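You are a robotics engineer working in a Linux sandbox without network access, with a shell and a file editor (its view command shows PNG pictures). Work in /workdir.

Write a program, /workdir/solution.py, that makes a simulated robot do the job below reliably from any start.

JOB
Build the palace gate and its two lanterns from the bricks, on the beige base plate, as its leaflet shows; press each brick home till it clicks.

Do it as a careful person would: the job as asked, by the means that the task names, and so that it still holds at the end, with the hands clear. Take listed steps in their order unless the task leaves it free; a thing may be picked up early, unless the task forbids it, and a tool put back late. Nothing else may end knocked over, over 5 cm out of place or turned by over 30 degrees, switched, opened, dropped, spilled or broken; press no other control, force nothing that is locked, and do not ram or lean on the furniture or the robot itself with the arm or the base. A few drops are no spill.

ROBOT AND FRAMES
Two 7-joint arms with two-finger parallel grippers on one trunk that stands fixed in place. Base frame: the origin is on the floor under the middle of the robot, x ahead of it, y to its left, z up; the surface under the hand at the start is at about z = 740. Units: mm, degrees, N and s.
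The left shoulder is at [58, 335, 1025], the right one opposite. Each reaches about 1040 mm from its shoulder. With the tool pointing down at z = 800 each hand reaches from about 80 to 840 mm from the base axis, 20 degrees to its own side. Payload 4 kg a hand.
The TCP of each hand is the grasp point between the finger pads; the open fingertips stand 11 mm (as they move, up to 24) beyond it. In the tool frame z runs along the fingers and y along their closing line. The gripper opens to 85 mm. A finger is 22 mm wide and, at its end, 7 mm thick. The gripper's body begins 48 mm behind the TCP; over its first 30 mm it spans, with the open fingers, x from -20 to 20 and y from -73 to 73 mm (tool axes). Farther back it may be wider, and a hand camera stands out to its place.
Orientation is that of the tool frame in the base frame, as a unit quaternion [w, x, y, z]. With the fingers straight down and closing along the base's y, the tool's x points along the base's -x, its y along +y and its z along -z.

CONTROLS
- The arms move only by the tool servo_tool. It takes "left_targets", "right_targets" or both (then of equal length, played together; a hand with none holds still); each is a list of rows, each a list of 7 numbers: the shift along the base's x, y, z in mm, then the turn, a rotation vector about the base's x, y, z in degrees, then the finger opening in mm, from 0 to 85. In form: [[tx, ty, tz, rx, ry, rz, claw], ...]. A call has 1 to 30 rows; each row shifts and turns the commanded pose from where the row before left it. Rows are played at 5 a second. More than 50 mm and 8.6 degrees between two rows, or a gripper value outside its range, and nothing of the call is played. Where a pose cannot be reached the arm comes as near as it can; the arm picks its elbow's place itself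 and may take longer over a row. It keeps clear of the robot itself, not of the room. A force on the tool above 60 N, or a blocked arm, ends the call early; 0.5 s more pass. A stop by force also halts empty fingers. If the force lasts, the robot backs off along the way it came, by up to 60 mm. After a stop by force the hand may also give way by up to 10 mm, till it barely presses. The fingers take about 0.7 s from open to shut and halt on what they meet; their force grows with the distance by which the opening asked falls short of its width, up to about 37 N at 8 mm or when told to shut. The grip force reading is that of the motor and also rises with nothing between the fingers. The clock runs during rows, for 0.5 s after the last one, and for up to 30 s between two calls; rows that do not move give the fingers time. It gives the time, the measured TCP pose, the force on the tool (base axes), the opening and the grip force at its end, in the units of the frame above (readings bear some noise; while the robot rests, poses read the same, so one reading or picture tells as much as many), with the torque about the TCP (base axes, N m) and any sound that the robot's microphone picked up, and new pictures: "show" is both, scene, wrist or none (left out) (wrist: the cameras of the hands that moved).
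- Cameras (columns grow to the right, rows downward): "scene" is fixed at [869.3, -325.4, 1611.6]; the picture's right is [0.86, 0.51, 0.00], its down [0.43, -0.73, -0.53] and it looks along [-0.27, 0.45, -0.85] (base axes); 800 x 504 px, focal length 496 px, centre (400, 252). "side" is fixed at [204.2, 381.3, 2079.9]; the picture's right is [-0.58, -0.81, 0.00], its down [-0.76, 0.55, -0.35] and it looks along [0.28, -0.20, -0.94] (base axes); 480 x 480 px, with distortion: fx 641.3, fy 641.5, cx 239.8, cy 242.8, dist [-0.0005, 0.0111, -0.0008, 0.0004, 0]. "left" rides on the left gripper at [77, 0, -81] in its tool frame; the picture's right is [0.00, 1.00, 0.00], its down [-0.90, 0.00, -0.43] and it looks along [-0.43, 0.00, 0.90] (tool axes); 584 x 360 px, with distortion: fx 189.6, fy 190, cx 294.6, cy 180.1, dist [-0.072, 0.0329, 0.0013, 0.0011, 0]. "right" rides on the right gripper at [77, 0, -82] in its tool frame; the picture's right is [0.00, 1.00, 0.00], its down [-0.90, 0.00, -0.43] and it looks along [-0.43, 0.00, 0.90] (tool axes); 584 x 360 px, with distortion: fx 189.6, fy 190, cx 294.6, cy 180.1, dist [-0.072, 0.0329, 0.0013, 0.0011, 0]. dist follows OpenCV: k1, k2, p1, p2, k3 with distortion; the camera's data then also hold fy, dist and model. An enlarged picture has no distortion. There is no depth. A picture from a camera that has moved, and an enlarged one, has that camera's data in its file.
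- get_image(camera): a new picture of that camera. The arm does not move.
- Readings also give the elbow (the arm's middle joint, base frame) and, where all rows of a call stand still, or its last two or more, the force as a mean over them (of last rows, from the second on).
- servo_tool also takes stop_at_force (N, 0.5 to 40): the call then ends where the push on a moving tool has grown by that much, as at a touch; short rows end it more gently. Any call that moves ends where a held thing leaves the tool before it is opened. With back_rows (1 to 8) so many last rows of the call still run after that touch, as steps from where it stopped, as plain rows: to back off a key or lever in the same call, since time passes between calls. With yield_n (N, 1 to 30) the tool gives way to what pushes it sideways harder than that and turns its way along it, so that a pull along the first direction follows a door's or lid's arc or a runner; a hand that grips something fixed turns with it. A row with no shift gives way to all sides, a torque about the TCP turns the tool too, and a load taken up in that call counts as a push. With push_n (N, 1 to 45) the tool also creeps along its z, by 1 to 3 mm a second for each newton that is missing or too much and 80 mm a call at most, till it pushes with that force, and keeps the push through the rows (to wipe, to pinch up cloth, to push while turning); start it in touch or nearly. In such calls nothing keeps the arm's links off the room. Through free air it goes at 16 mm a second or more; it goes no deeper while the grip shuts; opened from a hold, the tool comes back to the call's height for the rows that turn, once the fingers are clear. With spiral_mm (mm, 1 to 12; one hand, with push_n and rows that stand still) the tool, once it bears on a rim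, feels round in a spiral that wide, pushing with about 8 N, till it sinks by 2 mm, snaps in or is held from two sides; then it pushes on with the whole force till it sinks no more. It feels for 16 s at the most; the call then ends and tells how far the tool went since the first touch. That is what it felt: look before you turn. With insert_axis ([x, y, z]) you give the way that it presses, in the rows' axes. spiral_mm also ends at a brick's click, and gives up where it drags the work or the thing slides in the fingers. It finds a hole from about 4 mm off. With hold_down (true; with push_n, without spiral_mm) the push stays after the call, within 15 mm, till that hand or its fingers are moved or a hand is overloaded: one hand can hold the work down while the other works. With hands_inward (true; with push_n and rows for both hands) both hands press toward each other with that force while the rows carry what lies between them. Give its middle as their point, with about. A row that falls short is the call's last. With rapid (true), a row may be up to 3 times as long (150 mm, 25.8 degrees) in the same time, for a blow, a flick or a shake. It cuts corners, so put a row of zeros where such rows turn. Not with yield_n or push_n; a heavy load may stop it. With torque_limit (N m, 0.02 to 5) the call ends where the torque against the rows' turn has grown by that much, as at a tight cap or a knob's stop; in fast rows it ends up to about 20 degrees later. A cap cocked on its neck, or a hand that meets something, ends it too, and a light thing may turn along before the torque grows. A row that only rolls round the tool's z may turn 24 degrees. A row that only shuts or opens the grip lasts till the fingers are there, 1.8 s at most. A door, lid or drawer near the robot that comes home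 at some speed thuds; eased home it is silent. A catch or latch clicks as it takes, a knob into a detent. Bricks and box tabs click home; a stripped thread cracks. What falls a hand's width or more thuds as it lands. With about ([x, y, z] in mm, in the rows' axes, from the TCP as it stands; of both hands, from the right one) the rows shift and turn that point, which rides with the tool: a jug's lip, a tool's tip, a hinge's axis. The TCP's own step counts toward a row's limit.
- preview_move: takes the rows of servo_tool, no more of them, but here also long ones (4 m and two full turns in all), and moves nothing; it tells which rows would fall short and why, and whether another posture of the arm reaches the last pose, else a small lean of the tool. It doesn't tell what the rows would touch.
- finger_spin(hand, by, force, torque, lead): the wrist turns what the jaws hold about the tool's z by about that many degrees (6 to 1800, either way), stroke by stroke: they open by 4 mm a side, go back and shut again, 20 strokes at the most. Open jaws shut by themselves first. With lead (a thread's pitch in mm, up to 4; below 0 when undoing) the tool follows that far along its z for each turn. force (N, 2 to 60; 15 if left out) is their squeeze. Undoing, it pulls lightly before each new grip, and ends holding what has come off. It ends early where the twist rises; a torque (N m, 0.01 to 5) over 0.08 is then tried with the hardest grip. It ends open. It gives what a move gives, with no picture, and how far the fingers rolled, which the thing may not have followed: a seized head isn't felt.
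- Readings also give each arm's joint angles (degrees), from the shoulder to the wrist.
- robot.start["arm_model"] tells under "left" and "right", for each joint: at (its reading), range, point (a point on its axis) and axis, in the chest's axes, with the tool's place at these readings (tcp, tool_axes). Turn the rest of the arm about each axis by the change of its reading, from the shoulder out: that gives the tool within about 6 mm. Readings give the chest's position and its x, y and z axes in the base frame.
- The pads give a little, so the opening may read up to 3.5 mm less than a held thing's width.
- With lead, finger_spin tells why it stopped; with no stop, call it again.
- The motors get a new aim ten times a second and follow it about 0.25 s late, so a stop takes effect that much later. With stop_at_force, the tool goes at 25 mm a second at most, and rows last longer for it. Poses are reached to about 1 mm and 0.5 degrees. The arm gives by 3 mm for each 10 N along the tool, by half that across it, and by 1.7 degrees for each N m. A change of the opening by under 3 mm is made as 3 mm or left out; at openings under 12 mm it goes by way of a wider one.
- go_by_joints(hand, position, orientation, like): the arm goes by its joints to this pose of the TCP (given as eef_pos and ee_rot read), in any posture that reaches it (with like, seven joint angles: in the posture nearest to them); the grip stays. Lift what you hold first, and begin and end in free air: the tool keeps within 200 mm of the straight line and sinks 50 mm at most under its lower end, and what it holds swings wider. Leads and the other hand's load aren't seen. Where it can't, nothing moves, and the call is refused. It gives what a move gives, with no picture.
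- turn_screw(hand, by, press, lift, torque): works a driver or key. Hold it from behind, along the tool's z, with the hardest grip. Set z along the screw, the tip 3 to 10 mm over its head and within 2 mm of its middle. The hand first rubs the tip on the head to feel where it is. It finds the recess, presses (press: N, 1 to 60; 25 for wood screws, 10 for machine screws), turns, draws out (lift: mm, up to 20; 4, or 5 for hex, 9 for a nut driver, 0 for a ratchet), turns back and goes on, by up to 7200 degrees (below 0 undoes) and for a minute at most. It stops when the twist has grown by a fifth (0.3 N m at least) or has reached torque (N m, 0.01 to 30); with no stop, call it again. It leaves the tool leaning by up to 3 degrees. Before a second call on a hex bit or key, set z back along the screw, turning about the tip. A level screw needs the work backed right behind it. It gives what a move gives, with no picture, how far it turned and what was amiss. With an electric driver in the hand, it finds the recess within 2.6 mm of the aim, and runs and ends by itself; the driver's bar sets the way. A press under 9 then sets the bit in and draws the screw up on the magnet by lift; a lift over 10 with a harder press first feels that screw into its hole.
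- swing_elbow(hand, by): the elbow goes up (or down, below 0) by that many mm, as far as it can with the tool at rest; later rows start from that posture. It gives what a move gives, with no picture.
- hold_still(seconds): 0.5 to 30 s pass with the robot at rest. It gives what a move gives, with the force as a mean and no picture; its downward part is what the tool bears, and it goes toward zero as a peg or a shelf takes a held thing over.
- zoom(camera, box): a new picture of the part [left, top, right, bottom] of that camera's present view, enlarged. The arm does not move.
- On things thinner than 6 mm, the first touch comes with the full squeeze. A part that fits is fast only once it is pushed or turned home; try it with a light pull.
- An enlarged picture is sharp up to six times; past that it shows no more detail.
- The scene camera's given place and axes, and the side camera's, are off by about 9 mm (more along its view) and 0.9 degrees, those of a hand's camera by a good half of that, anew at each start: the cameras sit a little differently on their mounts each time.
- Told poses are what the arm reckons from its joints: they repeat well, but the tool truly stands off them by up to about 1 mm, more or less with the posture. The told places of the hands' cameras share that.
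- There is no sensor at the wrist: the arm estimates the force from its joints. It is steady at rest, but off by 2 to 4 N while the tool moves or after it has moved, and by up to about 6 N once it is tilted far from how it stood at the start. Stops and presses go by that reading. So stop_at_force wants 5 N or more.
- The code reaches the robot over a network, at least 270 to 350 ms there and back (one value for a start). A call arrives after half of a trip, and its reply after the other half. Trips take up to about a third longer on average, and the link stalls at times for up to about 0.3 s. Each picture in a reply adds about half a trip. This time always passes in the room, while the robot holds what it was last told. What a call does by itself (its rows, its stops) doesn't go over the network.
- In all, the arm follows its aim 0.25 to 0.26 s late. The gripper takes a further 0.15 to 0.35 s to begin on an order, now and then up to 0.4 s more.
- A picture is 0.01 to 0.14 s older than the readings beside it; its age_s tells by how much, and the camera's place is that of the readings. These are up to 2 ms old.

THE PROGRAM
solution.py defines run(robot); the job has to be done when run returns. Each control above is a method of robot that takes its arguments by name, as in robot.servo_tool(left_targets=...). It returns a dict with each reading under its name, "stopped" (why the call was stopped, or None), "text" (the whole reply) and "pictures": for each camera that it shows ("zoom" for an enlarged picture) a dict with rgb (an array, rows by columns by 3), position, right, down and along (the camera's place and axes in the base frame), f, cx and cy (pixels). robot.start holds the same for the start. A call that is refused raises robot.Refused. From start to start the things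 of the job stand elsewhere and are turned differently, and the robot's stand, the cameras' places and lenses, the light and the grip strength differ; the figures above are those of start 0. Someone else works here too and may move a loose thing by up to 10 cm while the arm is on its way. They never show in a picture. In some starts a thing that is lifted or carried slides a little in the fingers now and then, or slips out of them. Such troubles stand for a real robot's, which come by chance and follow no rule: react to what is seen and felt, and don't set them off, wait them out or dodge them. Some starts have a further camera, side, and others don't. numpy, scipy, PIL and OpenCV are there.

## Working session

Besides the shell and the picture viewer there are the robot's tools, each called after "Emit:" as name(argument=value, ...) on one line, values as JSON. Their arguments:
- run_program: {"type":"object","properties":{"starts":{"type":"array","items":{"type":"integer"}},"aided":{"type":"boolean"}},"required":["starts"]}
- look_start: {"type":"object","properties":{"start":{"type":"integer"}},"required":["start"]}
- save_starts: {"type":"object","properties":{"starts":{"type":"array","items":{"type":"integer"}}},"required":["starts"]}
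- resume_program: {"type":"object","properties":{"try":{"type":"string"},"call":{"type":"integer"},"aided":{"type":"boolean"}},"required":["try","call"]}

Start 0 reads:
time: 0.0
left_eef_pos: [477.8, 257.4, 1043.0]
left_ee_rot: [-0.001, 0.001, 1.0, 0.001]
left_force: [0.0, 0.0, 0.0]
left_ft_torque: [0.0, 0.0, 0.0]
left_opening: 85.3
left_grip_force: 0.0
left_joint angles: [-23.3, 23.2, -48.8, 86.3, 17.7, 78.6, 153.5]
left_elbow: [205.0, 400.8, 1413.0]
right_eef_pos: [518.0, -163.3, 1024.7]
right_ee_rot: [0.0, 0.0, 1.0, 0.001]
right_force: [0.0, 0.0, 0.0]
right_ft_torque: [0.0, 0.0, 0.0]
right_opening: 85.3
right_grip_force: 0.1
right_joint angles: [-6.5, 32.4, -46.0, 76.3, 22.9, 80.7, 141.5]
right_elbow: [279.1, -362.2, 1382.0]
chest position: [-0.2, 0.1, 1024.8]
chest axes: [[1.0, 0.0, 0.0], [0.0, 1.0, 0.0], [0.0, 0.0, 1.0]]
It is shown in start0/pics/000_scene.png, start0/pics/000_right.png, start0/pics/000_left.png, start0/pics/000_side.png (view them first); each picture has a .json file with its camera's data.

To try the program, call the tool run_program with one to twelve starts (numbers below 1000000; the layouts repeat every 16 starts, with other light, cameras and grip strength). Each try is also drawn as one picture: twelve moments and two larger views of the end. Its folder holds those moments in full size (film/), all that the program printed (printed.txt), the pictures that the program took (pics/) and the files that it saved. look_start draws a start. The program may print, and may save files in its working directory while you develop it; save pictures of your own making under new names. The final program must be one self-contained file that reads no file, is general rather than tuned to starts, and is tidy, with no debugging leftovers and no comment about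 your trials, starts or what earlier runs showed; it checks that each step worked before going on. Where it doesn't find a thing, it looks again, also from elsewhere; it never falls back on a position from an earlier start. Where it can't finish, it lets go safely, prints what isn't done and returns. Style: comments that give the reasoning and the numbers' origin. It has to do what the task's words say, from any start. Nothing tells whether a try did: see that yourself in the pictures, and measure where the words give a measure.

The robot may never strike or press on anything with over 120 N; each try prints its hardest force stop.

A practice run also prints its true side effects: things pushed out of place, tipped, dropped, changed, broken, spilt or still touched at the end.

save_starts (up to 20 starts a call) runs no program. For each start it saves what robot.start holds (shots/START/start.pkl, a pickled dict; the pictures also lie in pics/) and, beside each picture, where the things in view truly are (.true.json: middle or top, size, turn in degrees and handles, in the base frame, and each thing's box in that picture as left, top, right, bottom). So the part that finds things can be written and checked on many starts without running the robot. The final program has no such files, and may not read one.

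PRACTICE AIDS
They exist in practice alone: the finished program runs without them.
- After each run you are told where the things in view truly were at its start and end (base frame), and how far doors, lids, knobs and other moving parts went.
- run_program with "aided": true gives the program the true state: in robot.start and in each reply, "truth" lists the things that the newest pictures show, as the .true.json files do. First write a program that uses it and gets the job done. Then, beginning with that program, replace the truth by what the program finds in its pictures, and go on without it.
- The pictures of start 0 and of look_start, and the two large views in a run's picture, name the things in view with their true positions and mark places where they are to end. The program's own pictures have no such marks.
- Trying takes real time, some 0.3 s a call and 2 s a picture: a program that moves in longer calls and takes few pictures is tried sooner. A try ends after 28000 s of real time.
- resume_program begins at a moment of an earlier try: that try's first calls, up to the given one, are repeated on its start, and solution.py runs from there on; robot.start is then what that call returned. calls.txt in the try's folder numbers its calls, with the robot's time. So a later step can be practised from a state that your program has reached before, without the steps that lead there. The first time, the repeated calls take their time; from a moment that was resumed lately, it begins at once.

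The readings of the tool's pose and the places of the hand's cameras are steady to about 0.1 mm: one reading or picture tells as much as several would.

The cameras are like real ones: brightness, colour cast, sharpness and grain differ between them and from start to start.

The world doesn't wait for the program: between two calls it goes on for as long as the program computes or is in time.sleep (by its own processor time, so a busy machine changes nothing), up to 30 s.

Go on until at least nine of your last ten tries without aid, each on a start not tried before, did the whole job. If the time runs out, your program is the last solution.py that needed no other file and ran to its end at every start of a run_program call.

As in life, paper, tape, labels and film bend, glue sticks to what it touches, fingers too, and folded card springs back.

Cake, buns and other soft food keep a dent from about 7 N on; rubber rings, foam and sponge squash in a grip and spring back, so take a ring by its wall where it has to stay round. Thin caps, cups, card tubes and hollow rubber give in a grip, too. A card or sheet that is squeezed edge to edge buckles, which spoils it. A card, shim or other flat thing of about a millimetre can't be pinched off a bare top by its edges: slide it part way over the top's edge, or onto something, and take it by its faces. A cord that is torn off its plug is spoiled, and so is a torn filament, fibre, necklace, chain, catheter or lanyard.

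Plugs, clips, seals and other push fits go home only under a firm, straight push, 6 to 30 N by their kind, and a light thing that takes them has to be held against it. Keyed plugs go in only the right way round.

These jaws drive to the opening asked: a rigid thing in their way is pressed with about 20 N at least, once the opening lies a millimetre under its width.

```bash
cd /workdir; ls -laR . | head -60; for f in start0/pics/*.json; do echo $f; cat $f; echo; done; nproc; free -g; python3 -c "import cv2, scipy, numpy; print(cv2.__version__, scipy.__version__, numpy.__version__)"
```

```text
.:
total 16
drwxr-xr-x  4 agent agent 4096 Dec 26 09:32 .
drwxr-xr-x 22 root  root  4096 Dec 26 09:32 ..
drwxr-xr-x  2 agent agent 4096 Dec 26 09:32 pics
drwxr-xr-x  3 agent agent 4096 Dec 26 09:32 start0

./pics:
total 8
drwxr-xr-x 2 agent agent 4096 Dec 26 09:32 .
drwxr-xr-x 4 agent agent 4096 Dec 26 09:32 ..

./start0:
total 12
drwxr-xr-x 3 agent agent 4096 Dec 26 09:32 .
drwxr-xr-x 4 agent agent 4096 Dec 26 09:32 ..
drwxr-xr-x 2 agent agent 4096 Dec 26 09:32 pics

./start0/pics:
total 1508
drwxr-xr-x 2 agent agent   4096 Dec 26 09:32 .
drwxr-xr-x 3 agent agent   4096 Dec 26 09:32 ..
-rw-r--r-- 1 agent agent    268 Jan  1  1970 000_left.json
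-rw-r--r-- 1 agent agent 320220 Jan  1  1970 000_left.png
-rw-r--r-- 1 agent agent    268 Jan  1  1970 000_right.json
-rw-r--r-- 1 agent agent 285989 Jan  1  1970 000_right.png
-rw-r--r-- 1 agent agent    194 Jan  1  1970 000_scene.json
-rw-r--r-- 1 agent agent 554637 Jan  1  1970 000_scene.png
-rw-r--r-- 1 agent agent    276 Jan  1  1970 000_side.json
-rw-r--r-- 1 agent agent 349725 Jan  1  1970 000_side.png
start0/pics/000_left.json
{"position": [401.4, 257.0, 1124.6], "right": [0.0032, 1.0, 0.0011], "down": [0.903, -0.0034, 0.4297], "along": [0.4297, -0.0004, -0.903], "f": 189.6, "cx": 294.6, "cy": 180.1, "fy": 190.0, "dist": [-0.072, 0.0329, 0.0013, 0.0011, 0], "model": "radial", "age_s": 0.07}
start0/pics/000_right.json
{"position": [439.7, -162.9, 1107.1], "right": [-0.0002, 1.0, 0.0006], "down": [0.9028, -0.0, 0.4301], "along": [0.4301, 0.0006, -0.9028], "f": 189.6, "cx": 294.6, "cy": 180.1, "fy": 190.0, "dist": [-0.072, 0.0329, 0.0013, 0.0011, 0], "model": "radial", "age_s": 0.08}
start0/pics/000_scene.json
{"position": [869.3, -325.4, 1611.6], "right": [0.8616, 0.5076, 0.0], "down": [0.4314, -0.7324, -0.5268], "along": [-0.2674, 0.4539, -0.85], "f": 496.0, "cx": 400.0, "cy": 252.0, "age_s": 0.098}
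start0/pics/000_side.json
{"position": [204.2, 381.3, 2079.9], "right": [-0.5832, -0.8123, 0.0], "down": [-0.7618, 0.5469, -0.3471], "along": [0.2819, -0.2024, -0.9378], "f": 641.3, "cx": 239.8, "cy": 242.8, "fy": 641.5, "dist": [-0.0005, 0.0111, -0.0008, 0.0004, 0], "model": "radial", "age_s": 0.078}
2
               total        used        free      shared  buff/cache   available
Mem:               3           0           3           0           0           3
Swap:              0           0           0
4.12.0 1.16.1 2.3.5
```

View /workdir/start0/pics/000_scene.png

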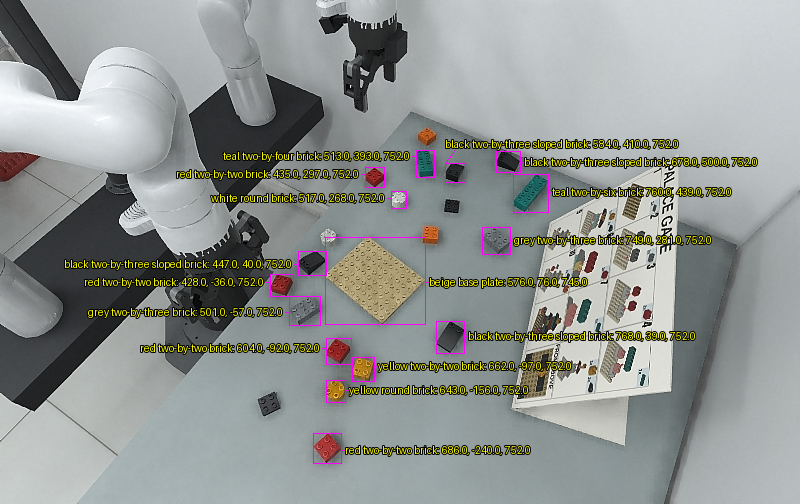

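View /workdir/start0/pics/000_right.png

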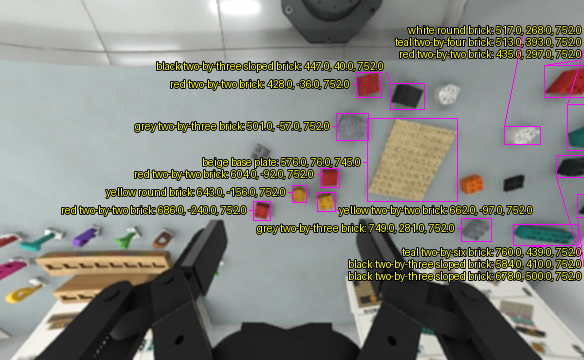

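View /workdir/start0/pics/000_left.png

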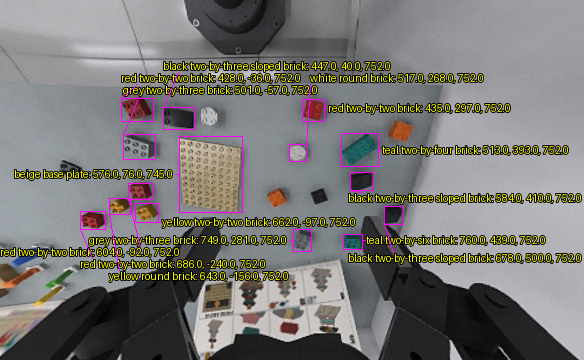

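View /workdir/start0/pics/000_side.png

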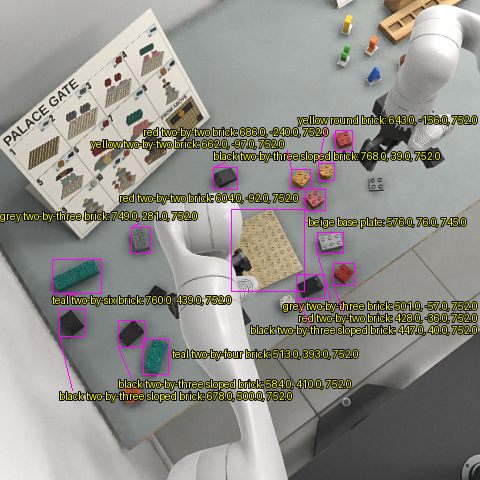

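Emit:
save_starts(starts=[0,1,2,3,4,5,6,7,8,9,10,11,12,13,14,15])

```text
shots/0: start.pkl, pics/000_scene.true.json, pics/000_right.true.json, pics/000_left.true.json, pics/000_side.true.json
shots/1: start.pkl, pics/000_scene.true.json, pics/000_right.true.json, pics/000_left.true.json, pics/000_side.true.json
shots/2: start.pkl, pics/000_scene.true.json, pics/000_right.true.json, pics/000_left.true.json, pics/000_side.true.json
shots/3: start.pkl, pics/000_scene.true.json, pics/000_right.true.json, pics/000_left.true.json, pics/000_side.true.json
shots/4: start.pkl, pics/000_scene.true.json, pics/000_right.true.json, pics/000_left.true.json, pics/000_side.true.json
shots/5: start.pkl, pics/000_scene.true.json, pics/000_right.true.json, pics/000_left.true.json, pics/000_side.true.json
shots/6: start.pkl, pics/000_scene.true.json, pics/000_right.true.json, pics/000_left.true.json, pics/000_side.true.json
shots/7: start.pkl, pics/000_scene.true.json, pics/000_right.true.json, pics/000_left.true.json, pics/000_side.true.json
shots/8: start.pkl, pics/000_scene.true.json, pics/000_right.true.json, pics/000_left.true.json, pics/000_side.true.json
shots/9: start.pkl, pics/000_scene.true.json, pics/000_right.true.json, pics/000_left.true.json, pics/000_side.true.json
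shots/10: start.pkl, pics/000_scene.true.json, pics/000_right.true.json, pics/000_left.true.json, pics/000_side.true.json
shots/11: start.pkl, pics/000_scene.true.json, pics/000_right.true.json, pics/000_left.true.json, pics/000_side.true.json
shots/12: start.pkl, pics/000_scene.true.json, pics/000_right.true.json, pics/000_left.true.json, pics/000_side.true.json
shots/13: start.pkl, pics/000_scene.true.json, pics/000_right.true.json, pics/000_left.true.json, pics/000_side.true.json
shots/14: start.pkl, pics/000_scene.true.json, pics/000_right.true.json, pics/000_left.true.json, pics/000_side.true.json
shots/15: start.pkl, pics/000_scene.true.json, pics/000_right.true.json, pics/000_left.true.json, pics/000_side.true.json
```

```bash
cd /workdir; ls -R shots/0 | head -30; cat shots/0/pics/000_scene.true.json; echo; python3 -c "
import pickle
d=pickle.load(open('shots/0/start.pkl','rb'))
for k,v in d.items():
    if k=='pictures':
        for c,p in v.items(): print(c,{kk:(vv.shape if hasattr(vv,'shape') and kk=='rgb' else vv) for kk,vv in p.items()})
    else: print(k,':',v)
"
```

```text
shots/0:
pics
start.pkl

shots/0/pics:
000_left.json
000_left.png
000_left.true.json
000_right.json
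000_right.png
000_right.true.json
000_scene.json
000_scene.png
000_scene.true.json
000_side.json
000_side.png
000_side.true.json
{"time_s": 0.0, "things": [{"name": "beige base plate", "centre": [576.0, 76.0, 745.0], "size": [160.0, 128.0, 11.0], "yaw": 169.0, "tilt": 0, "foot_top_z": [740.0, 751.0], "box": [325, 237, 425, 324]}, {"name": "grey two-by-three brick", "centre": [501.0, -57.0, 752.0], "size": [48.0, 32.0, 23.0], "yaw": 68.0, "tilt": 0, "foot_top_z": [740.0, 763.0], "box": [289, 296, 320, 325]}, {"name": "grey two-by-three brick", "centre": [749.0, 281.0, 752.0], "size": [48.0, 32.0, 23.0], "yaw": 160.0, "tilt": 0, "foot_top_z": [740.0, 763.0], "box": [482, 227, 510, 254]}, {"name": "red two-by-two brick", "centre": [428.0, -36.0, 752.0], "size": [32.0, 32.0, 23.0], "yaw": -76.0, "tilt": 0, "foot_top_z": [740.0, 763.0], "box": [270, 274, 293, 296]}, {"name": "red two-by-two brick", "centre": [604.0, -92.0, 752.0], "size": [32.0, 32.0, 23.0], "yaw": -91.0, "tilt": 0, "foot_top_z": [740.0, 763.0], "box": [326, 338, 351, 364]}, {"name": "teal two-by-six brick", "centre": [760.0, 439.0, 752.0], "size": [96.0, 32.0, 23.0], "yaw": 83.0, "tilt": 0, "foot_top_z": [740.0, 763.0], "box": [513, 174, 548, 212]}, {"name": "black two-by-three sloped brick", "centre": [768.0, 39.0, 752.0], "size": [48.0, 32.0, 23.0], "yaw": -94.0, "tilt": 0, "foot_top_z": [740.0, 763.0], "box": [436, 321, 464, 353]}, {"name": "yellow two-by-two brick", "centre": [662.0, -97.0, 752.0], "size": [32.0, 32.0, 23.0], "yaw": -74.0, "tilt": 0, "foot_top_z": [740.0, 763.0], "box": [352, 357, 374, 381]}, {"name": "black two-by-three sloped brick", "centre": [447.0, 40.0, 752.0], "size": [48.0, 32.0, 23.0], "yaw": 78.0, "tilt": 0, "foot_top_z": [740.0, 763.0], "box": [298, 251, 326, 275]}, {"name": "red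 two-by-two brick", "centre": [435.0, 297.0, 752.0], "size": [32.0, 32.0, 23.0], "yaw": 77.0, "tilt": 0, "foot_top_z": [740.0, 763.0], "box": [365, 167, 384, 187]}, {"name": "red two-by-two brick", "centre": [686.0, -240.0, 752.0], "size": [32.0, 32.0, 23.0], "yaw": -106.0, "tilt": 0, "foot_top_z": [740.0, 763.0], "box": [313, 433, 341, 463]}, {"name": "teal two-by-four brick", "centre": [513.0, 393.0, 752.0], "size": [64.0, 32.0, 23.0], "yaw": -52.0, "tilt": 0, "foot_top_z": [740.0, 763.0], "box": [416, 150, 434, 177]}, {"name": "black two-by-three sloped brick", "centre": [584.0, 410.0, 752.0], "size": [48.0, 32.0, 23.0], "yaw": 98.0, "tilt": 0, "foot_top_z": [740.0, 763.0], "box": [445, 163, 465, 182]}, {"name": "black two-by-three sloped brick", "centre": [678.0, 500.0, 752.0], "size": [48.0, 32.0, 23.0], "yaw": 5.0, "tilt": 0, "foot_top_z": [740.0, 763.0], "box": [496, 151, 520, 172]}, {"name": "yellow round brick", "centre": [643.0, -156.0, 752.0], "size": [32.0, 32.0, 23.0], "yaw": -91.0, "tilt": 0, "foot_top_z": [740.0, 763.0], "box": [326, 380, 345, 402]}, {"name": "white round brick", "centre": [517.0, 268.0, 752.0], "size": [32.0, 32.0, 23.0], "yaw": 72.0, "tilt": 0, "foot_top_z": [740.0, 763.0], "box": [391, 191, 406, 208]}]}
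stopped : None
text : time: 0.0
left_eef_pos: [477.8, 257.4, 1043.0]
left_ee_rot: [-0.001, 0.001, 1.0, 0.001]
left_force: [0.0, 0.0, 0.0]
left_ft_torque: [0.0, 0.0, 0.0]
left_opening: 85.3
left_grip_force: 0.0
left_joint angles: [-23.3, 23.2, -48.8, 86.3, 17.7, 78.6, 153.5]
left_elbow: [205.0, 400.8, 1413.0]
right_eef_pos: [518.0, -163.3, 1024.7]
right_ee_rot: [0.0, 0.0, 1.0, 0.001]
right_force: [0.0, 0.0, 0.0]
right_ft_torque: [0.0, 0.0, 0.0]
right_opening: 85.3
right_grip_force: 0.1
right_joint angles: [-6.5, 32.4, -46.0, 76.3, 22.9, 80.7, 141.5]
right_elbow: [279.1, -362.2, 1382.0]
chest position: [-0.2, 0.1, 1024.8]
chest axes: [[1.0, 0.0, 0.0], [0.0, 1.0, 0.0], [0.0, 0.0, 1.0]]
time : 0.0
left_eef_pos : [477.8, 257.4, 1043.0]
left_ee_rot : [-0.001, 0.001, 1.0, 0.001]
left_force : [0.0, 0.0, 0.0]
left_ft_torque : [0.0, 0.0, 0.0]
left_opening : 85.3
left_grip_force : 0.0
left_joint angles : [-23.3, 23.2, -48.8, 86.3, 17.7, 78.6, 153.5]
left_elbow : [205.0, 400.8, 1413.0]
right_eef_pos : [518.0, -163.3, 1024.7]
right_ee_rot : [0.0, 0.0, 1.0, 0.001]
right_force : [0.0, 0.0, 0.0]
right_ft_torque : [0.0, 0.0, 0.0]
right_opening : 85.3
right_grip_force : 0.1
right_joint angles : [-6.5, 32.4, -46.0, 76.3, 22.9, 80.7, 141.5]
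right_elbow : [279.1, -362.2, 1382.0]
chest position : [-0.2, 0.1, 1024.8]
chest axes : [[1.0, 0.0, 0.0], [0.0, 1.0, 0.0], [0.0, 0.0, 1.0]]
scene {'position': array([ 869.3, -325.4, 1611.6]), 'right': array([0.8616, 0.5076, 0.    ]), 'down': array([ 0.4314, -0.7324, -0.5268]), 'along': array([-0.2674,  0.4539, -0.85  ]), 'f': 496.0, 'cx': 400.0, 'cy': 252.0, 'age_s': 0.098, 'rgb': (504, 800, 3)}
right {'position': array([ 439.7, -162.9, 1107.1]), 'right': array([-2.e-04,  1.e+00,  6.e-04]), 'down': array([ 0.9028, -0.    ,  0.4301]), 'along': array([ 4.301e-01,  6.000e-04, -9.028e-01]), 'f': 189.6, 'cx': 294.6, 'cy': 180.1, 'fy': 190.0, 'dist': array([-0.072 ,  0.0329,  0.0013,  0.0011,  0.    ]), 'model': 'radial', 'age_s': 0.08, 'rgb': (360, 584, 3)}
left {'position': array([ 401.4,  257. , 1124.6]), 'right': array([0.0032, 1.    , 0.0011]), 'down': array([ 0.903 , -0.0034,  0.4297]), 'along': array([ 4.297e-01, -4.000e-04, -9.030e-01]), 'f': 189.6, 'cx': 294.6, 'cy': 180.1, 'fy': 190.0, 'dist': array([-0.072 ,  0.0329,  0.0013,  0.0011,  0.    ]), 'model': 'radial', 'age_s': 0.07, 'rgb': (360, 584, 3)}
side {'position': array([ 204.2,  381.3, 2079.9]), 'right': array([-0.5832, -0.8123,  0.    ]), 'down': array([-0.7618,  0.5469, -0.3471]), 'along': array([ 0.2819, -0.2024, -0.9378]), 'f': 641.3, 'cx': 239.8, 'cy': 242.8, 'fy': 641.5, 'dist': array([-0.0005,  0.0111, -0.0008,  0.0004,  0.    ]), 'model': 'radial', 'age_s': 0.078, 'rgb': (480, 480, 3)}
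arm_model : {'left': {'at': [-23.33, 23.23, -48.76, 86.26, 17.68, 78.58, 153.49], 'range': [[-175.0, 175.0], [-126.0, 126.0], [-175.0, 175.0], [2.0, 145.0], [-175.0, 175.0], [-117.0, 117.0], [-175.0, 175.0]], 'point': [[60.0, 330.0, -128.4], [57.9, 334.9, 0.0], [131.5, 373.6, 193.3], [205.4, 400.9, 388.5], [385.5, 303.7, 348.8], [478.2, 257.0, 327.7], [478.0, 257.1, 160.3]], 'axis': [[0.0, 0.0, -1.0], [-0.396, 0.9183, 0.0], [0.3622, 0.1562, 0.9189], [0.3734, 0.879, -0.2966], [0.8758, -0.4394, -0.1995], [0.4486, 0.8937, 0.0011], [-0.0009, 0.0016, -1.0]], 'slides': [False, False, False, False, False, False, False], 'tcp': [477.9, 257.3, 18.2], 'tool_axes': [[-1.0, 0.0025, 0.0009], [0.0025, 1.0, 0.0016], [-0.0009, 0.0016, -1.0]]}, 'right': {'at': [-6.46, 32.4, -45.98, 76.26, 22.92, 80.72, 141.47], 'range': [[-175.0, 175.0], [-126.0, 126.0], [-175.0, 175.0], [2.0, 145.0], [-175.0, 175.0], [-117.0, 117.0], [-175.0, 175.0]], 'point': [[60.0, -330.0, -128.4], [59.4, -335.3, 0.0], [170.7, -354.4, 177.6], [279.4, -362.2, 357.7], [436.8, -229.1, 326.6], [518.4, -163.8, 309.5], [518.2, -163.5, 142.0]], 'axis': [[0.0, 0.0, 1.0], [0.1126, 0.9936, 0.0], [-0.5325, 0.0603, -0.8443], [-0.525, 0.7589, 0.3853], [-0.7715, -0.6155, 0.1612], [-0.6235, 0.7818, 0.0011], [0.0007, -0.0009, 1.0]], 'slides': [False, False, False, False, False, False, False], 'tcp': [518.1, -163.4, 0.0], 'tool_axes': [[-1.0, -0.0007, 0.0007], [-0.0007, 1.0, 0.0009], [-0.0007, 0.0009, -1.0]]}}
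```

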